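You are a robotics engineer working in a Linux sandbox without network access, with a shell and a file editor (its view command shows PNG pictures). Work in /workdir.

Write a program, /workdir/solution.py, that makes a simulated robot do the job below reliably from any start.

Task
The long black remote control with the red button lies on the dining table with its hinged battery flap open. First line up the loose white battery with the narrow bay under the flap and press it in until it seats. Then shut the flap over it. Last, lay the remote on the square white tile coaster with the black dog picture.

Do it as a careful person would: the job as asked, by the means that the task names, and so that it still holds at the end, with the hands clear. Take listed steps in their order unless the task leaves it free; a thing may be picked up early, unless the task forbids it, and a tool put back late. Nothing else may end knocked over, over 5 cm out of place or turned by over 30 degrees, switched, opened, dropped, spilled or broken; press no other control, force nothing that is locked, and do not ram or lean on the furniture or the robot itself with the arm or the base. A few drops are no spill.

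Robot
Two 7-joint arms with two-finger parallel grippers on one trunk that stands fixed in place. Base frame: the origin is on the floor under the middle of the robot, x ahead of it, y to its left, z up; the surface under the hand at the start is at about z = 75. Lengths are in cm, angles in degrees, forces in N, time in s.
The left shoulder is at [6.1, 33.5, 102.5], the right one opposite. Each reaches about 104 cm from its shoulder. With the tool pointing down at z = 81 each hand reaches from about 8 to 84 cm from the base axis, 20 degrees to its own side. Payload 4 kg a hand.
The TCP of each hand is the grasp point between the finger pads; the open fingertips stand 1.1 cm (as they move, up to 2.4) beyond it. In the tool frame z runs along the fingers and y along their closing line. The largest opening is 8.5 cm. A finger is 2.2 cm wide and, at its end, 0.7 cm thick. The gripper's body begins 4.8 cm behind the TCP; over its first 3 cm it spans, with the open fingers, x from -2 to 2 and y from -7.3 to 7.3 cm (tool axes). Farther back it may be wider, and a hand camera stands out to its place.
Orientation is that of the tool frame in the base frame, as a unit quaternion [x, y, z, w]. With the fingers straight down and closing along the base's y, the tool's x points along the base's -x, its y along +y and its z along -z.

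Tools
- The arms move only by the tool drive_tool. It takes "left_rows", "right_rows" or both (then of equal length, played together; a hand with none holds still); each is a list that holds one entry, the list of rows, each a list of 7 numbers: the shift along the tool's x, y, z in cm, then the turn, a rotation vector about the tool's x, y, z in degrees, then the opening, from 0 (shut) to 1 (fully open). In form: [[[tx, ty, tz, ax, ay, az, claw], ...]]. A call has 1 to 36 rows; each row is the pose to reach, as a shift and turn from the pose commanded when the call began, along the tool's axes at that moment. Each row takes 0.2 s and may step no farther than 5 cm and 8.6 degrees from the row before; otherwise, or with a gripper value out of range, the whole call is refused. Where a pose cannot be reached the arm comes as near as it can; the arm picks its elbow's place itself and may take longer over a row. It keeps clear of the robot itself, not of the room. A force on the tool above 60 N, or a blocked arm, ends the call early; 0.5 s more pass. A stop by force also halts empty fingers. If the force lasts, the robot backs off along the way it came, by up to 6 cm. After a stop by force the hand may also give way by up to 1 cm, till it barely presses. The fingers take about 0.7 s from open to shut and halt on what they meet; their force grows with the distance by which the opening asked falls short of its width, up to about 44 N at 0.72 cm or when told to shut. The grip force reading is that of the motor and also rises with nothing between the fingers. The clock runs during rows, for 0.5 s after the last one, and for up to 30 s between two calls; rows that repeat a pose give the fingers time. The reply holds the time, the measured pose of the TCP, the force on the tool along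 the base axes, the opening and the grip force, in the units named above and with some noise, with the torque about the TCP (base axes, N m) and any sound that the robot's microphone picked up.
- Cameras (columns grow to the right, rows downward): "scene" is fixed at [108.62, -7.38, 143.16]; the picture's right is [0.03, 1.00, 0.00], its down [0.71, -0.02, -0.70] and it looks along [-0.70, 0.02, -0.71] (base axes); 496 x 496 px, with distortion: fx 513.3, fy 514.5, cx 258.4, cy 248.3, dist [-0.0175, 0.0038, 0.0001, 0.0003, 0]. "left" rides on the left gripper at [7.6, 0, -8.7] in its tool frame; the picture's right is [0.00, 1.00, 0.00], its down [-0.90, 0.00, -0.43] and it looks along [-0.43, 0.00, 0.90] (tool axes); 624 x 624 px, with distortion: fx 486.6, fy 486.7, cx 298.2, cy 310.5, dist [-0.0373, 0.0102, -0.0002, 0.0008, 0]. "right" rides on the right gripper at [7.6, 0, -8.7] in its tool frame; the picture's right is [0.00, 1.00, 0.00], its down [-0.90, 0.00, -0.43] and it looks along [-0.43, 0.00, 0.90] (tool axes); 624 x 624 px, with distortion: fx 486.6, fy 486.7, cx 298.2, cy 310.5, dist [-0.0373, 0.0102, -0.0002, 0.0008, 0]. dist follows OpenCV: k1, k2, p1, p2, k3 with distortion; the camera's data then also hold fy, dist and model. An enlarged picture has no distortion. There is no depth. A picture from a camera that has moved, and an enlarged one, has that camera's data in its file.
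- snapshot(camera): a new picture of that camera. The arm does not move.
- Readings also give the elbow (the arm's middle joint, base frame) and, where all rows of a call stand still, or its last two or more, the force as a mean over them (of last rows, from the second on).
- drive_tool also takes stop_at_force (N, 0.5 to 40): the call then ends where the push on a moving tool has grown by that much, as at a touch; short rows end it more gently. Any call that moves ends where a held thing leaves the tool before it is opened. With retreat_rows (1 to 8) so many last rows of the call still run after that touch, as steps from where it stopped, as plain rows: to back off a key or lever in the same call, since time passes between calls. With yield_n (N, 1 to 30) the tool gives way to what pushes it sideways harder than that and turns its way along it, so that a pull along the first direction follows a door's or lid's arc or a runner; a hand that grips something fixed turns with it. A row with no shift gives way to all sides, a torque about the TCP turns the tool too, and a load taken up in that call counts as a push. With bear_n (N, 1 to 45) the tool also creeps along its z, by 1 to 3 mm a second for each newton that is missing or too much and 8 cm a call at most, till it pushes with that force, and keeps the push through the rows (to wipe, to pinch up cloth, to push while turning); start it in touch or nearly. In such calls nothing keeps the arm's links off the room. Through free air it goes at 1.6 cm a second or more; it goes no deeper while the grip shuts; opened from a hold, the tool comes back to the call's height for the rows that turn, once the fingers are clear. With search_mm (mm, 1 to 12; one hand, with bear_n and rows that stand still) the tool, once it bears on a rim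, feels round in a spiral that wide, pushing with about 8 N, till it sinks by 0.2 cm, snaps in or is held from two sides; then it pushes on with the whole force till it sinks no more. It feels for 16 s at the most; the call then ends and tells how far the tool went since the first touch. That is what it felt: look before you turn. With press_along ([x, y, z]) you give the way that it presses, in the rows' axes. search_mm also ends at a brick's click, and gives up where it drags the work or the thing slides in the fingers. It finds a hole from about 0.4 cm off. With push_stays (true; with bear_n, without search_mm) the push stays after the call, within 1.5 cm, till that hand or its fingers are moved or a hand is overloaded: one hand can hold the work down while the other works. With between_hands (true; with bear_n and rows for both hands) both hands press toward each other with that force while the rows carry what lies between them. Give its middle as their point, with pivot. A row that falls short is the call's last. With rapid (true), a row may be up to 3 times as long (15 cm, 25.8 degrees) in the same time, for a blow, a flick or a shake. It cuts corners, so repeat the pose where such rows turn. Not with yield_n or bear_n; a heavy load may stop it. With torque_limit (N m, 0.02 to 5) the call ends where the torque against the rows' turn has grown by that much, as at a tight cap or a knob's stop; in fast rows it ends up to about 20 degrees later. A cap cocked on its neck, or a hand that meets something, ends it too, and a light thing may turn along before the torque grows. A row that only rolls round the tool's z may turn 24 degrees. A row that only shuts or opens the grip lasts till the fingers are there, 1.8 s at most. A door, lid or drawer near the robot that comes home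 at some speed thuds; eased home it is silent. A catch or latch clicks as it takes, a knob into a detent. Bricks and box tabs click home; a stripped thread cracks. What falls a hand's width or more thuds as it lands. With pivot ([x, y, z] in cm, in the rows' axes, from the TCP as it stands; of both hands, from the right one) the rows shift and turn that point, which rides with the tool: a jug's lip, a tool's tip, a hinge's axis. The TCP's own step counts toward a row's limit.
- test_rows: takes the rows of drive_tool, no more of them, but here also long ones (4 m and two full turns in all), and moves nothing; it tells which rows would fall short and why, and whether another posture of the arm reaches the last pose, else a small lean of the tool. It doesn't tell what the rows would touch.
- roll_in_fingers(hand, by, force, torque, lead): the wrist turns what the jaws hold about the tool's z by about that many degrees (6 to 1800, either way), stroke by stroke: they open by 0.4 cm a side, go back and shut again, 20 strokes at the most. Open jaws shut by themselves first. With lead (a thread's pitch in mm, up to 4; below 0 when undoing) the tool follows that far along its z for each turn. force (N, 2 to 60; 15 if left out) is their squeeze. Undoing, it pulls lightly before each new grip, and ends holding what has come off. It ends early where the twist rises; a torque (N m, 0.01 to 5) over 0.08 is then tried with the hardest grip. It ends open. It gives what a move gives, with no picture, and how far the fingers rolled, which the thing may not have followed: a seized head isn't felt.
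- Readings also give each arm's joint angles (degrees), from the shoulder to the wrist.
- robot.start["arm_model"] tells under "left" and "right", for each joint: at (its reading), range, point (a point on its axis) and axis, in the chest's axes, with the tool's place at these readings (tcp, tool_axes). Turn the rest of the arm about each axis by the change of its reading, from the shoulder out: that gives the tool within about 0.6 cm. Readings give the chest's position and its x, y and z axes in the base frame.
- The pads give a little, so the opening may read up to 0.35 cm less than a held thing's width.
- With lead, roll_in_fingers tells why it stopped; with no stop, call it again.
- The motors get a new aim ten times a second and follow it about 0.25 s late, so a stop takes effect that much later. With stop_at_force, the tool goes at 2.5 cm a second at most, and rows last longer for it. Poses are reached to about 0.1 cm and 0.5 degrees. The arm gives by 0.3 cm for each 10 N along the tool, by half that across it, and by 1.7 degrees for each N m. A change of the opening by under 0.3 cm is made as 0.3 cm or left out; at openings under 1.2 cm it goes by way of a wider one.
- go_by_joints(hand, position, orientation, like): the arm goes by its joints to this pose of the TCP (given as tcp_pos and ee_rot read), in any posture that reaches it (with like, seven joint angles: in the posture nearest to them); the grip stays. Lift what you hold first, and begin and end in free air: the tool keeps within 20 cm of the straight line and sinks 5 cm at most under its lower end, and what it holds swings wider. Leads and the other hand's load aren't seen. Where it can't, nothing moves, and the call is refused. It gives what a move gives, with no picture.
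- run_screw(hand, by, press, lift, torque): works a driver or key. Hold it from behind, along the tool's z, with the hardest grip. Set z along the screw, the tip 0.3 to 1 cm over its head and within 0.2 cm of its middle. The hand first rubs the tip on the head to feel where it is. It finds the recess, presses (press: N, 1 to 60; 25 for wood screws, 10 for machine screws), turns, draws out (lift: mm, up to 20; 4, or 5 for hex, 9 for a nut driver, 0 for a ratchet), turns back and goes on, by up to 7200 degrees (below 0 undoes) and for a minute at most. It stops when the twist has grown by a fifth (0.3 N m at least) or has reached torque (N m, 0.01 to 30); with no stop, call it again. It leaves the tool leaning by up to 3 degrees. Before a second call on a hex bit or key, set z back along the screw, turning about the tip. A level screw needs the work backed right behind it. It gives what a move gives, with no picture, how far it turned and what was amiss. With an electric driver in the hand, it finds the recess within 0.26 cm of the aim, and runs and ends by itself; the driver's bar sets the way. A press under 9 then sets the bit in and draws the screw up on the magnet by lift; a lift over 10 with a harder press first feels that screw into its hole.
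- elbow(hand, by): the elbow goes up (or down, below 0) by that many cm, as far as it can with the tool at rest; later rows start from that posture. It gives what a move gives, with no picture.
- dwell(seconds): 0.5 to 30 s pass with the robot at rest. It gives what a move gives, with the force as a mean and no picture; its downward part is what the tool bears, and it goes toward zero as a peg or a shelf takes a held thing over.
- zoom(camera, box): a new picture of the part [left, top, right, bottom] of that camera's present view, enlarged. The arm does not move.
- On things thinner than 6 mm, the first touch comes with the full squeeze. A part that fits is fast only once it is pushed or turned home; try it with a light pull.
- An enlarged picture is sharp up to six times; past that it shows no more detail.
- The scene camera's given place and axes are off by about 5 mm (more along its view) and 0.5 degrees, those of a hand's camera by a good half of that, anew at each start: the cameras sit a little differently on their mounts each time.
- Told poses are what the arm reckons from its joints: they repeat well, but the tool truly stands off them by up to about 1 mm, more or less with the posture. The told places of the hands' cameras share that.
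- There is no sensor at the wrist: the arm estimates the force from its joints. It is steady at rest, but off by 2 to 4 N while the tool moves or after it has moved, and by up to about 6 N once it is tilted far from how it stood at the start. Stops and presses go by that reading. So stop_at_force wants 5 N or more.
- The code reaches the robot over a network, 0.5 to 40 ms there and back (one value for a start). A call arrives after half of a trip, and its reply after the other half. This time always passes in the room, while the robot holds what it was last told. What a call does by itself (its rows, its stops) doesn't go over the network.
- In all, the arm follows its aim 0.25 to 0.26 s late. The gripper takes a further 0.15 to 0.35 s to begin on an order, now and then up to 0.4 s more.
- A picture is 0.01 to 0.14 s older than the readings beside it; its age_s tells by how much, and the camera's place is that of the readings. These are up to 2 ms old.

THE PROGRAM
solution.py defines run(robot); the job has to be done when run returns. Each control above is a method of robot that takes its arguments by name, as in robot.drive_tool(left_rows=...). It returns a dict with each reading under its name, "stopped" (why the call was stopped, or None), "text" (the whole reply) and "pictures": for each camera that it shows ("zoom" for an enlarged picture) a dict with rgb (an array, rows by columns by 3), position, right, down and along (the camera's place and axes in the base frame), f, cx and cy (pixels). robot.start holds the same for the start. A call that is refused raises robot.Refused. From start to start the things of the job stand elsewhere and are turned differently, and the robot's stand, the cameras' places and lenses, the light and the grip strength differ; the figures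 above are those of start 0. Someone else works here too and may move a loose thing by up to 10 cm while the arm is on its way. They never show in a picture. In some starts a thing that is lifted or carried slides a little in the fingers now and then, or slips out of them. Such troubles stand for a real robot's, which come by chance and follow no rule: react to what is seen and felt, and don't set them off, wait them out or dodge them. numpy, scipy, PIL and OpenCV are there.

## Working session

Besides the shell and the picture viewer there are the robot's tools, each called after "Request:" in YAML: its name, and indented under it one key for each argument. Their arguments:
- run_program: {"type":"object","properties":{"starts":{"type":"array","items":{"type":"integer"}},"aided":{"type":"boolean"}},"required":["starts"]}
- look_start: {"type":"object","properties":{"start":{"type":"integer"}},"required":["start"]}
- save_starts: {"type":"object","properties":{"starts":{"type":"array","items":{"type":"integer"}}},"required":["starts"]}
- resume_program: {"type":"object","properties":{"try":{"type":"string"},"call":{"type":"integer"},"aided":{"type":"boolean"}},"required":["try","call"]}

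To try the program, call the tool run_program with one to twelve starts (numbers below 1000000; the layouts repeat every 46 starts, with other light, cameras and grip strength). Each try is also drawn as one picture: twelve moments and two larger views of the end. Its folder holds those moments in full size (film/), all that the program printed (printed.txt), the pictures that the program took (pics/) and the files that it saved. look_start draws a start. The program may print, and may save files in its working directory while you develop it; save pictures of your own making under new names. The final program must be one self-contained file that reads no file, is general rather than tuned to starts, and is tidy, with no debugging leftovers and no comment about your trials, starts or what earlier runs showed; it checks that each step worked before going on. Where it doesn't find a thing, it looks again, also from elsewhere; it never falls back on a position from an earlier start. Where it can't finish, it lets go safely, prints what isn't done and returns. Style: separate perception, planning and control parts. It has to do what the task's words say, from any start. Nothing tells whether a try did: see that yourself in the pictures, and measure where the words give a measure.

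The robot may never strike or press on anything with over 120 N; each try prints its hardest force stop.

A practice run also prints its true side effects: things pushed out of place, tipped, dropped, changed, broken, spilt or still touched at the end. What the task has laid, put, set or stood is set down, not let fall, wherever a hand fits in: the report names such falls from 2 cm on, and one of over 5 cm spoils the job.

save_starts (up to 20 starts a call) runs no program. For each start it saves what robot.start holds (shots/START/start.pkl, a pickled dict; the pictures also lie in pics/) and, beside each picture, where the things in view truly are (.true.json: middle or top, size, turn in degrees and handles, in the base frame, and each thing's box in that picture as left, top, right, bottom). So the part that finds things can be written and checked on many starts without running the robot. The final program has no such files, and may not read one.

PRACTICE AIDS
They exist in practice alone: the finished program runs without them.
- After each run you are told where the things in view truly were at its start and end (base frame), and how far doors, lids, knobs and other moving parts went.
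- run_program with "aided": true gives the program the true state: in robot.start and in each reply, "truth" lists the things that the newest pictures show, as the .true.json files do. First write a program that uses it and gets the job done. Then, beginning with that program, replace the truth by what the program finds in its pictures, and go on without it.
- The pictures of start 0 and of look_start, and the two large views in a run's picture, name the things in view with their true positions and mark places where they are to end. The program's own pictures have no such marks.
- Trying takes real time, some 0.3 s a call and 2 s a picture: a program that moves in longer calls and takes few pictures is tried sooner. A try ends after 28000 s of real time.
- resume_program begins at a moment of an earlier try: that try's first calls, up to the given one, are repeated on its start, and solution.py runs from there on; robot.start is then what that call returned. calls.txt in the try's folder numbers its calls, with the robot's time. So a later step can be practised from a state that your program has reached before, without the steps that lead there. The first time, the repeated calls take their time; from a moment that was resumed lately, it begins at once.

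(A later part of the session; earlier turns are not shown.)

```bash
cd /workdir && ls && cat build.sh && wc -l src/*.py dev/*.py && cat src/a_head.py
```

```text
build.sh
dev
pics
runs
shots
solution.py
src
start0
tbl.py
#!/bin/bash
cd /workdir
cat src/a_head.py src/b_see.py src/c_plan.py src/d_act.py > dev/sol.py
if [ "$1" = final ]; then cp dev/sol.py solution.py; else cat dev/sol.py dev/hook.py > solution.py; fi
python3 -c "import ast;ast.parse(open('solution.py').read())"
   231 src/a_head.py
   474 src/b_see.py
   373 src/c_plan.py
   397 src/d_act.py
    56 dev/base.py
    24 dev/fam.py
    11 dev/gam.py
    28 dev/geo.py
    29 dev/grip.py
    63 dev/hook.py
    10 dev/sheet.py
  1475 dev/sol.py
    19 dev/t_cal.py
     6 dev/t_cal2.py
    13 dev/t_cal3.py
    10 dev/t_close.py
    13 dev/t_det.py
    27 dev/t_plan.py
     9 dev/t_pol.py
    19 dev/t_scene.py
    32 dev/util.py
  3319 total
"""Seat the loose battery in the remote control, shut its flap and lay the remote on the coaster.

The file has four parts: shapes and geometry, perception, planning and control.
Lengths are in cm, angles in degrees, forces in N; places are in the robot's base frame.
"""
import itertools
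from collections import Counter
from dataclasses import dataclass, replace
from functools import cached_property, lru_cache

import cv2
import numpy as np
from scipy import ndimage
from scipy.spatial import cKDTree
from scipy.spatial.transform import Rotation

# ======================================================================================
# Shapes and geometry
# ======================================================================================

HANDS = ("left", "right")
X, Y, Z = np.eye(3)
TABLE_Z = 75.0
FULL_GAP = 8.5

# The remote's frame: origin under its middle, x across it toward the bay's plus contact,
# y along it toward the red button, z up.
REMOTE_WIDTH = 7.2
REMOTE_LENGTH = 17.5
RED_BUTTON = np.array([0.0, 6.3, 2.3])
HINGE = np.array([0.0, -3.95, 2.2])
SEAT = np.array([0.0, -6.21, 1.1])       # middle of the seated battery
FLAP_OPEN = 118.0

# The battery's frame: origin at its middle, x toward its plus end.
BATTERY_RADIUS = 0.7
BATTERY_LENGTH = 4.9

COASTER_SIDE = 10.0
COASTER_HEIGHT = 0.8


class Trouble(Exception):
    """A step could not be carried out as planned."""


def sind(angle):
    return np.sin(np.radians(angle))


def cosd(angle):
    return np.cos(np.radians(angle))


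def wrap(angle):
    return (angle + 180.0) % 360.0 - 180.0


def frame(place=(0.0, 0.0, 0.0), axis=Z, angle=0.0):
    """4 x 4 pose: turned by angle about axis, with its origin at place."""
    pose = np.eye(4)
    pose[:3, :3] = cv2.Rodrigues(np.radians(angle) * np.asarray(axis, float))[0]
    pose[:3, 3] = place
    return pose


def turn(axis, angle):
    return frame(axis=axis, angle=angle)


def shifted(pose, step):
    """The pose moved by a step along the base axes."""
    return frame(step) @ pose


def carry(pose, points):
    """Points given in a frame, expressed in the frame's parent."""
    return np.asarray(points) @ pose[:3, :3].T + pose[:3, 3]


def backed(tool, distance):
    """A tool pose drawn back along its fingers."""
    return tool @ frame(-distance * Z)


def pointing(place, heading, tilt=0.0):
    """Tool pose with the fingers down and the camera toward heading; tilt swings the fingers that way too."""
    return frame(place, Z, heading) @ turn(X, 180.0) @ turn(Y, tilt)


inverse = np.linalg.inv


def box(xs, ys, zs):
    return np.array(list(itertools.product(xs, ys, zs)), float)


def bevelled_box(xs, ys, zs, bevel):
    inset = [(low + bevel, high - bevel) for low, high in (xs, ys, zs)]
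    return np.vstack([box(xs, inset[1], inset[2]), box(inset[0], ys, inset[2]), box(inset[0], inset[1], zs)])


def cylinder(radius, xs, sides=24):
    return np.array([[x, radius * cosd(a), radius * sind(a)] for x in xs for a in np.arange(sides) * 360 / sides])


def flap_frame(angle):
    """The flap in the remote's frame: origin on the hinge, -y along the flap, z out of its top."""
    return frame(HINGE, X, -angle)


def remote_shape(flap):
    """Shapes are lists of convex parts, each given by its corners."""
    width = (-REMOTE_WIDTH / 2, REMOTE_WIDTH / 2)
    body = bevelled_box(width, (-3.75, 8.75), (0.0, 2.0), 0.25)
    plate = box(width, (-8.7, -3.5), (0.0, 0.4))
    tabs = [box(xs, (-6.9, -5.52), (0.4, 1.5)) for xs in ((-2.9, -2.6), (2.6, 2.9))]
    shell = np.vstack([box(width, (-4.85, -0.15), (0.1,)), box(width, (-4.8, -0.48), (-1.6,))])
    lip = box((-1.25, 1.25), (-5.9, -4.7), (-0.45, -0.1))
    return [body, plate, *tabs, carry(flap_frame(flap), shell), carry(flap_frame(flap), lip)]


BATTERY_SHAPE = [cylinder(BATTERY_RADIUS, (-BATTERY_LENGTH / 2, BATTERY_LENGTH / 2))]
COASTER_SHAPE = [box(*[(-COASTER_SIDE / 2, COASTER_SIDE / 2)] * 2, (0.0, COASTER_HEIGHT))]


def fingertip(gap):
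    """How far the fingertips stand beyond the TCP at this opening."""
    return float(np.interp(gap, (0.0, 1.4, 2.6, 5.08, 7.32, 8.5), (2.42, 2.42, 2.37, 2.08, 1.54, 1.1)))


def pad_shape(gap):
    """The two finger pads, in the tool frame."""
    half, tip = gap / 2, fingertip(gap)
    outline = [(1.1, tip - 3.75), (1.1, tip - 0.45), (0.97, tip - 0.13), (0.65, tip)]
    return [np.array([[sign * x, side * y, z] for x, z in outline for sign in (1, -1) for y in (half, half + 0.68)])
            for side in (1, -1)]


def finger_shape(gap):
    """Pads, finger backs and links, in the tool frame."""
    half, tip = gap / 2, fingertip(gap)
    knuckle_y, knuckle_z = np.interp(gap, (0, FULL_GAP), (5.8, 6.6)), np.interp(gap, (0, FULL_GAP), (-6.3, -9.2))
    back = box((-0.75, 0.75), (half + 0.6, half + 1.35), (tip - 4.4, tip - 0.6))
    joint = box((-1.4, 1.4), (half + 0.3, half + 2.9), (tip - 5.0, tip - 3.8))
    link = np.vstack([box((-1.4, 1.4), (half + 1.9, half + 2.9), (tip - 4.9, tip - 3.9)),
                      box((-1.4, 1.4), (knuckle_y - 0.6, knuckle_y + 0.6), (knuckle_z - 0.6, knuckle_z + 0.6))])
    inner = np.vstack([box((-2, 2), (half + 0.2, half + 1.4), (tip - 5.2, tip - 4.2)), box((-2, 2), (0.7, 1.9), (-8.0,))])
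    return pad_shape(gap) + [part * (1, side, 1) for part in (back, joint, link, inner) for side in (1, -1)]


def gripper_shape(gap):
    """The whole hand up to the wrist, in the tool frame."""
    return finger_shape(gap) + [
        box((-2.0, 2.0), (-3.8, 3.8), (-8.0, -4.8)), carry(turn(Y, -90), cylinder(4.6, (-31.0, -8.0), 8)),
        box((-5.3, -3.5), (-2.0, 2.0), (-13.0, -8.5)), box((6.5, 10.2), (-2.2, 2.2), (-11.5, -7.5)),
        box((0.0, 8.7), (-5.0, 5.0), (-17.0, -13.5))]


def placed(shape, pose):
    return [carry(pose, part) for part in shape]


def cloud(shape, spacing=0.5):
    """Points spread over a shape, for distance checks."""
    points = []
    for part in shape:
        for a, b in itertools.combinations(part, 2):
            points.append(np.linspace(a, b, int(np.linalg.norm(b - a) / spacing) + 2))
    points = np.vstack(points)
    return points[np.unique(np.round(points / spacing), axis=0, return_index=True)[1]]


@dataclass(frozen=True)
class Remote:
    x: float
    y: float
    yaw: float
    flap: float
    base: float = 0.0                    # height of what it lies on, over the table

    @property
    def pose(self):
        return frame((self.x, self.y, TABLE_Z + self.base), Z, self.yaw)

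    @property
    def shape(self):
        return placed(remote_shape(self.flap), self.pose)


@dataclass(frozen=True)
class Battery:
    x: float
    y: float
    yaw: float                           # toward the plus end once that is known
    base: float = 0.0

    @property
    def pose(self):
        return frame((self.x, self.y, TABLE_Z + self.base + BATTERY_RADIUS), Z, self.yaw)

    @property
    def shape(self):
        return placed(BATTERY_SHAPE, self.pose)


@dataclass(frozen=True)
class Coaster:
    x: float
    y: float
    yaw: float

    @property
    def pose(self):
        return frame((self.x, self.y, TABLE_Z), Z, self.yaw)

    @property
    def shape(self):
        return placed(COASTER_SHAPE, self.pose)


def apart(a, b):
    return float(np.hypot(a.x - b.x, a.y - b.y))


def lies_over(point, remote, margin=0.0):
    """Is a point over the remote's footprint?"""
    u, v, _ = carry(inverse(remote.pose), point)
    return abs(u) < REMOTE_WIDTH / 2 + margin and abs(v) < REMOTE_LENGTH / 2 + margin
```

```bash
cd /workdir && cat src/b_see.py
```

```text
# ======================================================================================
# Perception
# ======================================================================================

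CELL = 0.25                              # size of a pixel in a top view
AREA_X, AREA_Y = (35.0, 110.0), (-65.0, 65.0)
CLUTTER_TOP = 16.0                       # how high over the table other things are looked for
FLAP_GUESSES = (FLAP_OPEN, 75.0, 35.0, 0.0)
COMPASS = np.array([cosd(np.arange(0, 180, 15)), sind(np.arange(0, 180, 15))])


class View:
    """One picture with its camera. For a hand's camera: also the tool's pose, its opening and the mount."""

    def __init__(self, picture, tool=None, gap=None, mount=None):
        self.rgb = picture["rgb"]
        self.origin = np.asarray(picture["position"], float) if mount is None else carry(tool, mount)
        self.axes = np.array([picture["right"], picture["down"], picture["along"]], float)
        self.focal = np.array([picture["f"], picture.get("fy", picture["f"])], float)
        self.centre = np.array([picture["cx"], picture["cy"]], float)
        self.lens = np.zeros(5) if picture.get("dist") is None else np.asarray(picture["dist"], float)
        self.tool, self.gap = tool, gap
        self.slack = 1.0 if mount is None else 0.3      # how far a thing may be from where it shows
        palm = box((-2.2, 2.2), (-3.8, 3.8), (-8.0, -4.8))
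        self.hidden = self.cover([] if tool is None else placed(finger_shape(gap) + [palm], tool),
                                 margin=0.6 if mount is None else 0.08)

    def depth(self, points):
        return np.maximum((np.asarray(points) - self.origin) @ self.axes[2], 0.3)

    def project(self, points):
        x, y = np.moveaxis((np.asarray(points) - self.origin) @ self.axes[:2].T, -1, 0) / self.depth(points)
        k1, k2, p1, p2, k3 = self.lens
        r2 = np.minimum(x * x + y * y, 1.5)
        gain = 1 + r2 * (k1 + r2 * (k2 + r2 * k3))
        bent = np.stack([x * gain + 2 * p1 * x * y + p2 * (r2 + 2 * x * x),
                         y * gain + 2 * p2 * x * y + p1 * (r2 + 2 * y * y)], -1)
        return bent * self.focal + self.centre

    def scale(self, points):
        """Pixels per cm at these points."""
        return self.focal[0] / self.depth(points)

    def cover(self, shape, margin):
        """Mask of the pixels that a shape, grown by margin, covers."""
        mask = np.zeros(self.rgb.shape[:2], np.uint8)
        for part in shape:
            outline = cv2.convexHull(np.clip(self.project(part), -20000, 20000).astype(np.int32))
            cv2.fillConvexPoly(mask, outline, 1)
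            cv2.polylines(mask, [outline], True, 1, int(2 * margin * self.scale(part).min()) + 1)
        return mask.astype(np.float32)

    def sees(self, points, hidden=None):
        blind = self.hidden if hidden is None else np.maximum(self.hidden, hidden)
        return sample(blind, self.project(points), outside=1.0) == 0

    def at(self, image, points):
        return sample(image, self.project(points))

    @cached_property
    def log_rgb(self):
        return np.log(cv2.GaussianBlur(self.rgb.astype(np.float32), (0, 0), 0.9) + 8.0)

    @cached_property
    def warmth(self):
        """High on wood, lit or in shadow; near zero on black and white things."""
        return self.log_rgb[..., 0] - self.log_rgb[..., 2]

    @cached_property
    def blackness(self):
        return -self.warmth - 0.35 * self.log_rgb[..., 0]

    @cached_property
    def whiteness(self):
        return self.log_rgb[..., 2]

    @cached_property
    def redness(self):
        red, green, blue = np.moveaxis(self.log_rgb, -1, 0)
        return red - green - 0.6 * np.maximum(green - blue, 0)


def sample(image, pixels, outside=None):
    """Image values at real-valued pixel places, in any array shape."""
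    flat = np.asarray(pixels).reshape(-1, 2)
    border = {"mode": "nearest"} if outside is None else {"mode": "constant", "cval": outside}
    return ndimage.map_coordinates(image, flat[:, ::-1].T, order=1, **border).reshape(np.shape(pixels)[:-1])


def table_grid(height, cell=CELL):
    x, y = np.meshgrid(np.arange(*AREA_X, cell), np.arange(*AREA_Y, cell), indexing="ij")
    return np.stack([x, y, np.full_like(x, TABLE_Z + height)], -1)


# ---- fitting a shape's outline to the edges in a picture -----------------------------

@dataclass
class Fit:
    values: np.ndarray
    match: float                         # share of the visible outline that lies on an edge, the worst way round
    seen: float                          # share of the outline that is visible

    @property
    def quality(self):
        return self.match * self.seen ** 0.3


def outline_points(view, shape, spacing):
    """Points on a shape's outline, as weights of two corners each, with their outward normals."""
    polygons, first, second, share, normals, owner = [], [], [], [], [], []
    offset = 0
    for index, part in enumerate(shape):
        pixels = view.project(part)
        ring = cv2.convexHull(pixels.astype(np.float32), returnPoints=False)[:, 0]
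        ahead = np.roll(ring, -1)
        edges = pixels[ahead] - pixels[ring]
        lengths = np.maximum(np.linalg.norm(edges, axis=1), 1e-6)
        outward = np.c_[edges[:, 1], -edges[:, 0]] / lengths[:, None]
        polygons.append((outward, np.sum(outward * pixels[ring], axis=1)))
        ends = np.cumsum(lengths)
        count = int(np.clip(ends[-1] / (spacing * view.scale(part).mean()), 4, 400))
        walk = (np.arange(count) + 0.5) * ends[-1] / count
        edge = np.searchsorted(ends, walk)
        first.append(ring[edge] + offset)
        second.append(ahead[edge] + offset)
        share.append(1 - (ends[edge] - walk) / lengths[edge])
        normals.append(outward[edge])
        owner.append(np.full(count, index))
        offset += len(part)
    first, second, share, normals, owner = map(np.concatenate, (first, second, share, normals, owner))
    corners = np.vstack(shape)
    points = corners[first] + share[:, None] * (corners[second] - corners[first])
    beside = view.project(points) + normals * (0.15 * view.scale(points))[:, None]
    free = np.ones(len(points), bool)
    for index, (outward, limits) in enumerate(polygons):
        free &= (owner == index) | np.any(beside @ outward.T > limits, axis=1)
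    return first[free], second[free], share[free, None], normals[free]


def find_edges(image, blind, pixels, normals, reach):
    """Along each normal: where the image falls off most near the pixel, and by how much."""
    steps = np.arange(-np.ceil(reach.max()) - 3, np.ceil(reach.max()) + 4)
    places = pixels[:, None] + normals[:, None] * steps[:, None]
    profile, unseen = sample(image, places), sample(blind, places, outside=1.0) > 0
    fall = profile[:, :-4] + profile[:, 1:-3] - profile[:, 3:-1] - profile[:, 4:]
    fall = np.where(unseen[:, :-4] | unseen[:, 4:], 0.0, fall / 2)
    steps = steps[2:-2]
    score = np.minimum(fall, 0.5 + 0.3 * fall) * np.exp(-0.5 * (steps / reach[:, None]) ** 2)
    peak = (fall[:, 1:-1] >= fall[:, :-2]) & (fall[:, 1:-1] >= fall[:, 2:]) & (np.abs(steps[1:-1]) <= reach[:, None])
    best = np.argmax(np.where(peak, score[:, 1:-1], -1.0), axis=1) + 1
    rows = np.arange(len(pixels))
    before, top, after = (fall[rows, best + k] for k in (-1, 0, 1))
    fine = np.clip(0.5 * (after - before) / np.maximum(2 * top - before - after, 1e-6), -0.5, 0.5)
    return steps[best] + fine, np.where(peak[rows, best - 1], top, 0.0)


def fit_outline(view, image, shape_of, guess, doubt, reach, hidden=None, spacing=0.3):
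    """Adjust the values behind shape_of until the shape's outline runs where the image falls off.

    doubt says how far each value may be off, reach how far (cm) to search for edges at first.
    """
    guess, doubt = np.array(guess, float), np.array(doubt, float)
    values, fit = guess.copy(), Fit(guess, 0.0, 0.0)
    blind = view.hidden if hidden is None else np.maximum(view.hidden, hidden)
    for width in np.geomspace(reach, 0.15, 4).repeat(2):
        first, second, share, normals = outline_points(view, shape_of(values), spacing)

        def points_at(trial):
            corners = np.vstack(shape_of(trial))
            return corners[first] + share * (corners[second] - corners[first])

        points = points_at(values)
        pixels, scale, seen = view.project(points), view.scale(points), view.sees(points, blind)
        if seen.sum() < 8:
            return Fit(values, 0.0, 0.0)
        span = np.maximum(width * scale, 2.5)
        offset, contrast = find_edges(image, blind, pixels, normals, span)
        slopes = np.stack([np.sum((view.project(points_at(values + nudge)) - pixels) * normals, axis=1) / 0.01
                           for nudge in np.diag(0.01 * doubt)], axis=1) / scale[:, None]
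        trust = seen * np.clip(contrast / 0.25, 0, 1) ** 2
        step = np.zeros(len(values))
        for _ in range(4):
            miss = (offset / scale - slopes @ step) / (0.3 * span / scale)
            weight = trust / (1 + miss ** 2) / (0.3 * span / scale) ** 2
            step = np.linalg.solve(slopes.T @ (slopes * weight[:, None]) + np.eye(len(values)),
                                   slopes.T @ (weight * offset / scale) - (values - guess) / doubt)
        values = values + step * doubt
        on_edge = (contrast > 0.12) & (np.abs(offset - slopes @ step * scale) < np.maximum(0.1 * scale, 1.5))
        facing = np.abs(normals[seen] @ COMPASS) ** 3
        fit = Fit(values, float(np.min(on_edge[seen] @ facing / (facing.sum(axis=0) + 0.5))), float(seen.mean()))
    return fit


def fit_thing(view, thing, reach, doubt=None, hidden=None):
    """Refine the fields of a thing that doubt names. Returns the thing and its fit."""
    doubt = doubt or {"x": 2.0, "y": 2.0, "yaw": 20.0}
    image = view.blackness if isinstance(thing, Remote) else view.whiteness

    def changed(values):
        return replace(thing, **dict(zip(doubt, map(float, values))))

    fit = fit_outline(view, image, lambda values: changed(values).shape, [getattr(thing, name) for name in doubt],
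                      list(doubt.values()), reach, hidden, spacing=0.15 if isinstance(thing, Battery) else 0.3)
    return changed(fit.values), fit


def camera_mount(view):
    """Where a hand's camera truly sits in the tool frame, judged by the open pads; None if they are not clear."""
    view.hidden = view.cover(placed(finger_shape(view.gap)[2:], view.tool), margin=0.1)
    light = cv2.GaussianBlur(view.rgb[..., 0].astype(np.float32), (0, 0), 0.9)
    fit = fit_outline(view, -2 * light / light.mean(), lambda off: placed(pad_shape(view.gap), view.tool @ frame(-off)),
                      np.zeros(3), (0.5, 0.5, 0.5), 0.8, spacing=0.08)
    return carry(inverse(view.tool), view.origin) + fit.values if fit.match > 0.6 else None


# ---- finding the three things ----------------------------------------------------------

def peaks(score, radius, count):
    """Indices of the highest local maxima of a map."""
    top = (score == ndimage.maximum_filter(score, size=2 * radius + 1)) & (score > 0)
    spots = np.argwhere(top)
    return spots[np.argsort(-score[top])[:count]]


def bright_rectangles(view, length, width, height, hidden, count):
    """Likely places (x, y, yaw) of a bright rectangle that lies at this height over the table."""
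    grid = table_grid(height)
    white = cv2.GaussianBlur(view.at(view.whiteness, grid), (0, 0), 0.8)
    seen = cv2.erode(view.sees(grid, hidden).astype(np.float32), np.ones((3, 3)))
    rise = np.stack(np.gradient(white))
    rise *= seen / np.maximum(np.linalg.norm(rise, axis=0), 0.12)
    size = int(np.hypot(length, width) / 2 / CELL) + 2
    yaws = np.arange(0, 90 if length == width else 180, 7.5)
    scores = []
    for yaw in yaws:
        kernel = np.zeros((2, 2 * size + 1, 2 * size + 1), np.float32)
        for side, (out, span) in enumerate([(length, width), (width, length)] * 2):
            normal, along = (np.array([cosd(a), sind(a)]) for a in (yaw + 90 * side, yaw + 90 * side + 90))
            for step in np.arange(-span / 2 + CELL / 2, span / 2, CELL):
                i, j = np.round((normal * out / 2 + along * step) / CELL).astype(int) + size
                kernel[:, i, j] -= normal * CELL / (2 * (length + width))
        scores.append(sum(cv2.filter2D(rise[k], -1, kernel[k], borderType=cv2.BORDER_CONSTANT) for k in (0, 1)))
    best = np.max(scores, axis=0)
    return [(*grid[i, j, :2], yaws[np.argmax([score[i, j] for score in scores])])
            for i, j in peaks(best - 0.2, 8, count)]


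def patch(pose, xs, ys, z, count=9):
    """A grid of points on a level rectangle in a thing's frame."""
    return carry(pose, box(np.linspace(*xs, count), np.linspace(*ys, count), (z,)))


def looks_white(view, inside, around, hidden):
    """Are the points inside brighter in blue and less warm than those around them?"""
    inside, around = inside[view.sees(inside, hidden)], around[view.sees(around, hidden)]
    if len(inside) < 10 or len(around) < 10:
        return False
    return (np.percentile(view.at(view.whiteness, inside), 60) > np.percentile(view.at(view.whiteness, around), 40) + 0.4
            and np.median(view.at(view.warmth, inside)) < 0.65)


def is_battery(view, battery, fit, hidden=None):
    inside = patch(battery.pose, (-2.0, 2.0), (-0.25, 0.25), 0.2)
    around = patch(battery.pose, (-4.0, 4.0), (-2.5, 2.5), -BATTERY_RADIUS)
    return fit.match > 0.7 and fit.seen > 0.55 and looks_white(view, inside, around, hidden)


def is_coaster(view, coaster, fit, hidden=None):
    inside = patch(coaster.pose, (-4.3, 4.3), (-4.3, 4.3), COASTER_HEIGHT, 15)
    if fit.match < 0.65 or fit.seen < 0.3 or not looks_white(view, inside, patch(coaster.pose, (-9, 9), (-9, 9), 0), hidden):
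        return False
    middle = patch(coaster.pose, (-2.5, 2.5), (-2.5, 2.5), COASTER_HEIGHT, 15)
    seen = view.sees(middle, hidden)
    white = np.percentile(view.at(view.whiteness, inside[view.sees(inside, hidden)]), 70)
    return seen.mean() < 0.7 or np.mean(view.at(view.whiteness, middle[seen]) < white - 0.25) > 0.1


def is_remote(view, remote, fit):
    return fit.match > 0.6 and fit.seen > 0.25


def battery_candidates(view, hidden):
    for x, y, yaw in bright_rectangles(view, BATTERY_LENGTH, 2 * BATTERY_RADIUS, BATTERY_RADIUS, hidden, 5):
        battery, fit = fit_thing(view, Battery(x, y, yaw), 0.6, hidden=hidden)
        if is_battery(view, battery, fit, hidden):
            yield battery, fit


def coaster_candidates(view, hidden, expected=None):
    guesses = [Coaster(*place) for place in bright_rectangles(view, COASTER_SIDE, COASTER_SIDE, COASTER_HEIGHT, hidden, 4)]
    for guess in guesses + ([expected] if expected else []):
        coaster, fit = fit_thing(view, guess, 1.0 + view.slack, hidden=hidden)
        if is_coaster(view, coaster, fit, hidden):
            yield coaster, fit


def remote_candidates(view, base=0.0):
    """Start from small red spots, find the way the black body runs from there, then fit its outline."""
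    grid = table_grid(base + RED_BUTTON[2])
    red = view.at(view.redness, grid) * view.sees(grid)
    spots = cv2.GaussianBlur(red, (0, 0), 2.0) - cv2.GaussianBlur(red, (0, 0), 6.0)
    body = np.vstack([patch(np.eye(4), (-3, 3), (-3.3, 5.0), 2.0), patch(np.eye(4), (-3, 3), (-8.2, -4.5), 0.4, 5)])
    yaws = np.arange(0.0, 360.0, 5.0)
    for i, j in peaks(spots - 0.12, 8, 4):
        guesses = [Remote(*(grid[i, j] - carry(turn(Z, yaw), RED_BUTTON))[:2], yaw, 0.0, base) for yaw in yaws]
        points = np.array([carry(guess.pose, body) for guess in guesses])
        black = np.where(view.sees(points), np.clip(view.at(view.blackness, points), -2.4, -1.7), -2.0).mean(axis=1)
        crests = np.flatnonzero(black == ndimage.maximum_filter1d(black, 9, mode="wrap"))
        for k, flap in itertools.product(crests[np.argsort(-black[crests])[:2]], FLAP_GUESSES):
            remote, fit = fit_remote(view, replace(guesses[k], flap=flap), 1.2)
            if is_remote(view, remote, fit) and np.linalg.norm(carry(remote.pose, RED_BUTTON) - grid[i, j]) < 1.2:
                yield remote, fit


def fit_remote(view, remote, reach, hidden=None):
    found, fit = fit_thing(view, remote, reach, {"x": 2.0, "y": 2.0, "yaw": 20.0, "flap": 5.0}, hidden)
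    return replace(found, flap=float(np.clip(found.flap, 0.0, 125.0))), fit


def refind_remote(view, remote, hidden=None):
    """The remote's exact pose in a close view, if it still lies about where it did."""
    found, fit = fit_remote(view, remote, 1.0, hidden)
    if not is_remote(view, found, fit) or apart(found, remote) > 1.8 or abs(wrap(found.yaw - remote.yaw)) > 10:
        raise Trouble("the remote control is not where it was")
    return found


def refind_battery(view, battery):
    """The battery's exact pose in a close view, if it still lies about where it did."""
    found, fit = fit_thing(view, battery, 1.2, {"x": 2.0, "y": 2.0, "yaw": 20.0})
    if not is_battery(view, found, fit) or apart(found, battery) > 1.8:
        raise Trouble("the battery is not where it was")
    return found


def battery_in_bay(view, remote):
    """Does a close view show the battery lying lengthwise in the bay?"""
    x, y, z = carry(remote.pose, SEAT)
    seated = Battery(x, y, remote.yaw, z - TABLE_Z - BATTERY_RADIUS)
    found, fit = fit_thing(view, seated, 0.8, {"x": 1.0, "y": 1.0, "yaw": 10.0, "base": 0.4})
    u, v, _ = carry(inverse(seated.pose), found.pose[:3, 3])
    return fit.match > 0.45 and fit.seen > 0.4 and abs(u) < 0.7 and abs(v) < 1.0 and abs(wrap(found.yaw - remote.yaw)) < 15


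def with_polarity(view, battery):
    """The battery turned so that its x points to the plus end, judged by the end that faces the camera."""
    if carry(inverse(battery.pose), view.origin)[0] < 0:
        battery = replace(battery, yaw=wrap(battery.yaw + 180))
    return battery if shows_plus_end(view, battery) > 0.2 else replace(battery, yaw=wrap(battery.yaw + 180))


def shows_plus_end(view, battery):
    """Has the battery's end that faces the camera the plus nub? The battery's x must point to that end."""
    def colour(radii, out):
        ring = [[BATTERY_LENGTH / 2 + out, r * cosd(a), r * sind(a)] for r in radii for a in range(0, 360, 30)]
        return np.stack([view.at(view.log_rgb[..., k], carry(battery.pose, ring)) for k in range(3)], -1)

    face = np.median(colour((0.42, 0.52), 0.0), axis=0)
    return float(np.percentile(np.linalg.norm(colour((0.05, 0.12, 0.2), 0.06) - face, axis=1), 70))


def battery_in_hand(view, grasp):
    """Refine the held battery's pose in the tool frame. The pads leave it free only in their own plane."""
    def pose_of(values):
        return frame((values[0], 0.0, values[1])) @ grasp @ frame(axis=inverse(grasp)[:3, 1], angle=values[2])

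    fits = [fit_outline(view, view.whiteness, lambda values: placed(BATTERY_SHAPE, view.tool @ pose_of(values)),
                        (slid, 0.0, 0.0), (0.8, 0.25, 6.0), 0.7, spacing=0.08) for slid in (0.0, -0.8, 0.8)]
    fit = max(fits, key=lambda fit: fit.match)
    return pose_of(fit.values), fit


# ---- the table and what else stands on it ----------------------------------------------

def wood_mask(view):
    """The pixels that show bare table."""
    grid = table_grid(0.0, 2.0)
    grid = grid[view.sees(grid)]
    hue = view.log_rgb[..., 0] - view.log_rgb[..., 1]
    warmth = view.at(view.warmth, grid)
    level = np.percentile(warmth, 70)
    usual_hue = np.median(view.at(hue, grid)[warmth > level - 0.2])
    wood = (view.warmth > level - 0.35) & (np.abs(hue - usual_hue) < 0.3) & (view.hidden == 0)
    return cv2.morphologyEx(wood.astype(np.float32), cv2.MORPH_OPEN, np.ones((5, 5)))


def table_inland(views):
    """Map, in cells of 1 cm, of how far each place lies inside the table's edge."""
    grid = table_grid(0.0, 1.0)
    bare = np.any([sample(wood_mask(view), view.project(grid), outside=0.0) > 0.5
                   for view in views if view.tool is not None], axis=0)
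    labels, count = ndimage.label(ndimage.binary_opening(bare, np.ones((5, 5))))
    top = np.zeros(bare.shape, np.uint8)
    if count:
        largest = labels == np.argmax(np.bincount(labels.ravel())[1:]) + 1
        cv2.fillConvexPoly(top, cv2.convexHull(np.argwhere(largest)[:, ::-1].astype(np.int32)), 1)
    return ndimage.distance_transform_edt(top) - ndimage.distance_transform_edt(1 - top)


def on_map(chart, points):
    return sample(chart, (np.asarray(points)[..., :2] - (AREA_X[0], AREA_Y[0]))[..., ::-1])


def find_clutter(views, inland, things):
    """Points filling all else on the table: the space that no view sees through, built up from the table."""
    grid = table_grid(0.0, 1.0)[inland > 2.0]
    space = grid + np.arange(0.5, CLUTTER_TOP)[:, None, None] * Z
    clear, foreign = np.zeros((2,) + space.shape[:2], bool)
    for view in views:
        pixels, wood = view.project(space), wood_mask(view)
        shrink = 2 * int(0.6 * view.slack * view.scale(grid).mean()) + 1
        known = view.cover([part for thing in things for part in thing.shape], view.slack + 0.5)
        clear |= sample(cv2.erode(wood, np.ones((shrink, shrink))), pixels, outside=0.0) > 0.5
        if view.tool is not None:
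            foreign |= view.sees(space, known) & (sample(wood, pixels) < 0.5)
    solid = np.logical_and.accumulate(~clear, axis=0) & np.logical_or.accumulate(foreign[::-1], axis=0)[::-1]
    return space[solid & foreign[0]]


@dataclass(frozen=True)
class Scene:
    remote: Remote
    battery: Battery                     # None once it is in the bay
    coaster: Coaster
    clutter: np.ndarray
    inland: np.ndarray

    @property
    def on_coaster(self):
        return apart(self.remote, self.coaster) < 2.0


def most_likely(views, candidates, accept=lambda thing: True):
    found = [(fit.quality - 0.25 * view.slack, thing) for view in views for thing, fit in candidates(view) if accept(thing)]
    return max(found, key=lambda entry: entry[0])[1] if found else None


def find_remote(views, inland, base=0.0):
    """The best fit of the remote; the flap's angle is the one that suits all views together."""
    remote = most_likely(views, lambda view: remote_candidates(view, base),
                         lambda thing: on_map(inland, thing.pose[:3, 3]) > -8.0)
    if remote is None:
        return None
    trials = [[(view, *fit_remote(view, replace(remote, flap=flap), 0.6 + view.slack)) for view in views]
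              for flap in FLAP_GUESSES]
    fits = max(trials, key=lambda trial: sum(fit.match * fit.seen for _, _, fit in trial))
    return max(fits, key=lambda entry: entry[2].quality - 0.25 * entry[0].slack)[1]


def find_coaster(views, remote, expected=None):
    return most_likely(views, lambda view: coaster_candidates(view, view.cover(remote.shape, view.slack), expected))


def read_scene(views, battery_loose, earlier=None):
    """The scene that these views show together. Raises Trouble where a thing is missing."""
    inland = table_inland(views)
    remote = find_remote(views, inland)
    if remote is None:
        raise Trouble("the remote control is not in sight")
    coaster = find_coaster(views, remote, earlier and earlier.coaster)
    if coaster is None:
        raise Trouble("the coaster is not in sight")
    if apart(remote, coaster) < COASTER_SIDE / 2:
        remote = find_remote(views, inland, COASTER_HEIGHT) or remote
    battery = None
    if battery_loose:
        battery = most_likely(views, lambda view: battery_candidates(view, view.cover(coaster.shape, view.slack)),
                              lambda thing: on_map(inland, thing.pose[:3, 3]) > -1.0)
        if battery is None:
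            raise Trouble("the battery is not in sight")
    things = [thing for thing in (remote, battery, coaster) if thing]
    return Scene(remote, battery, coaster, find_clutter(views, inland, things), inland)
```

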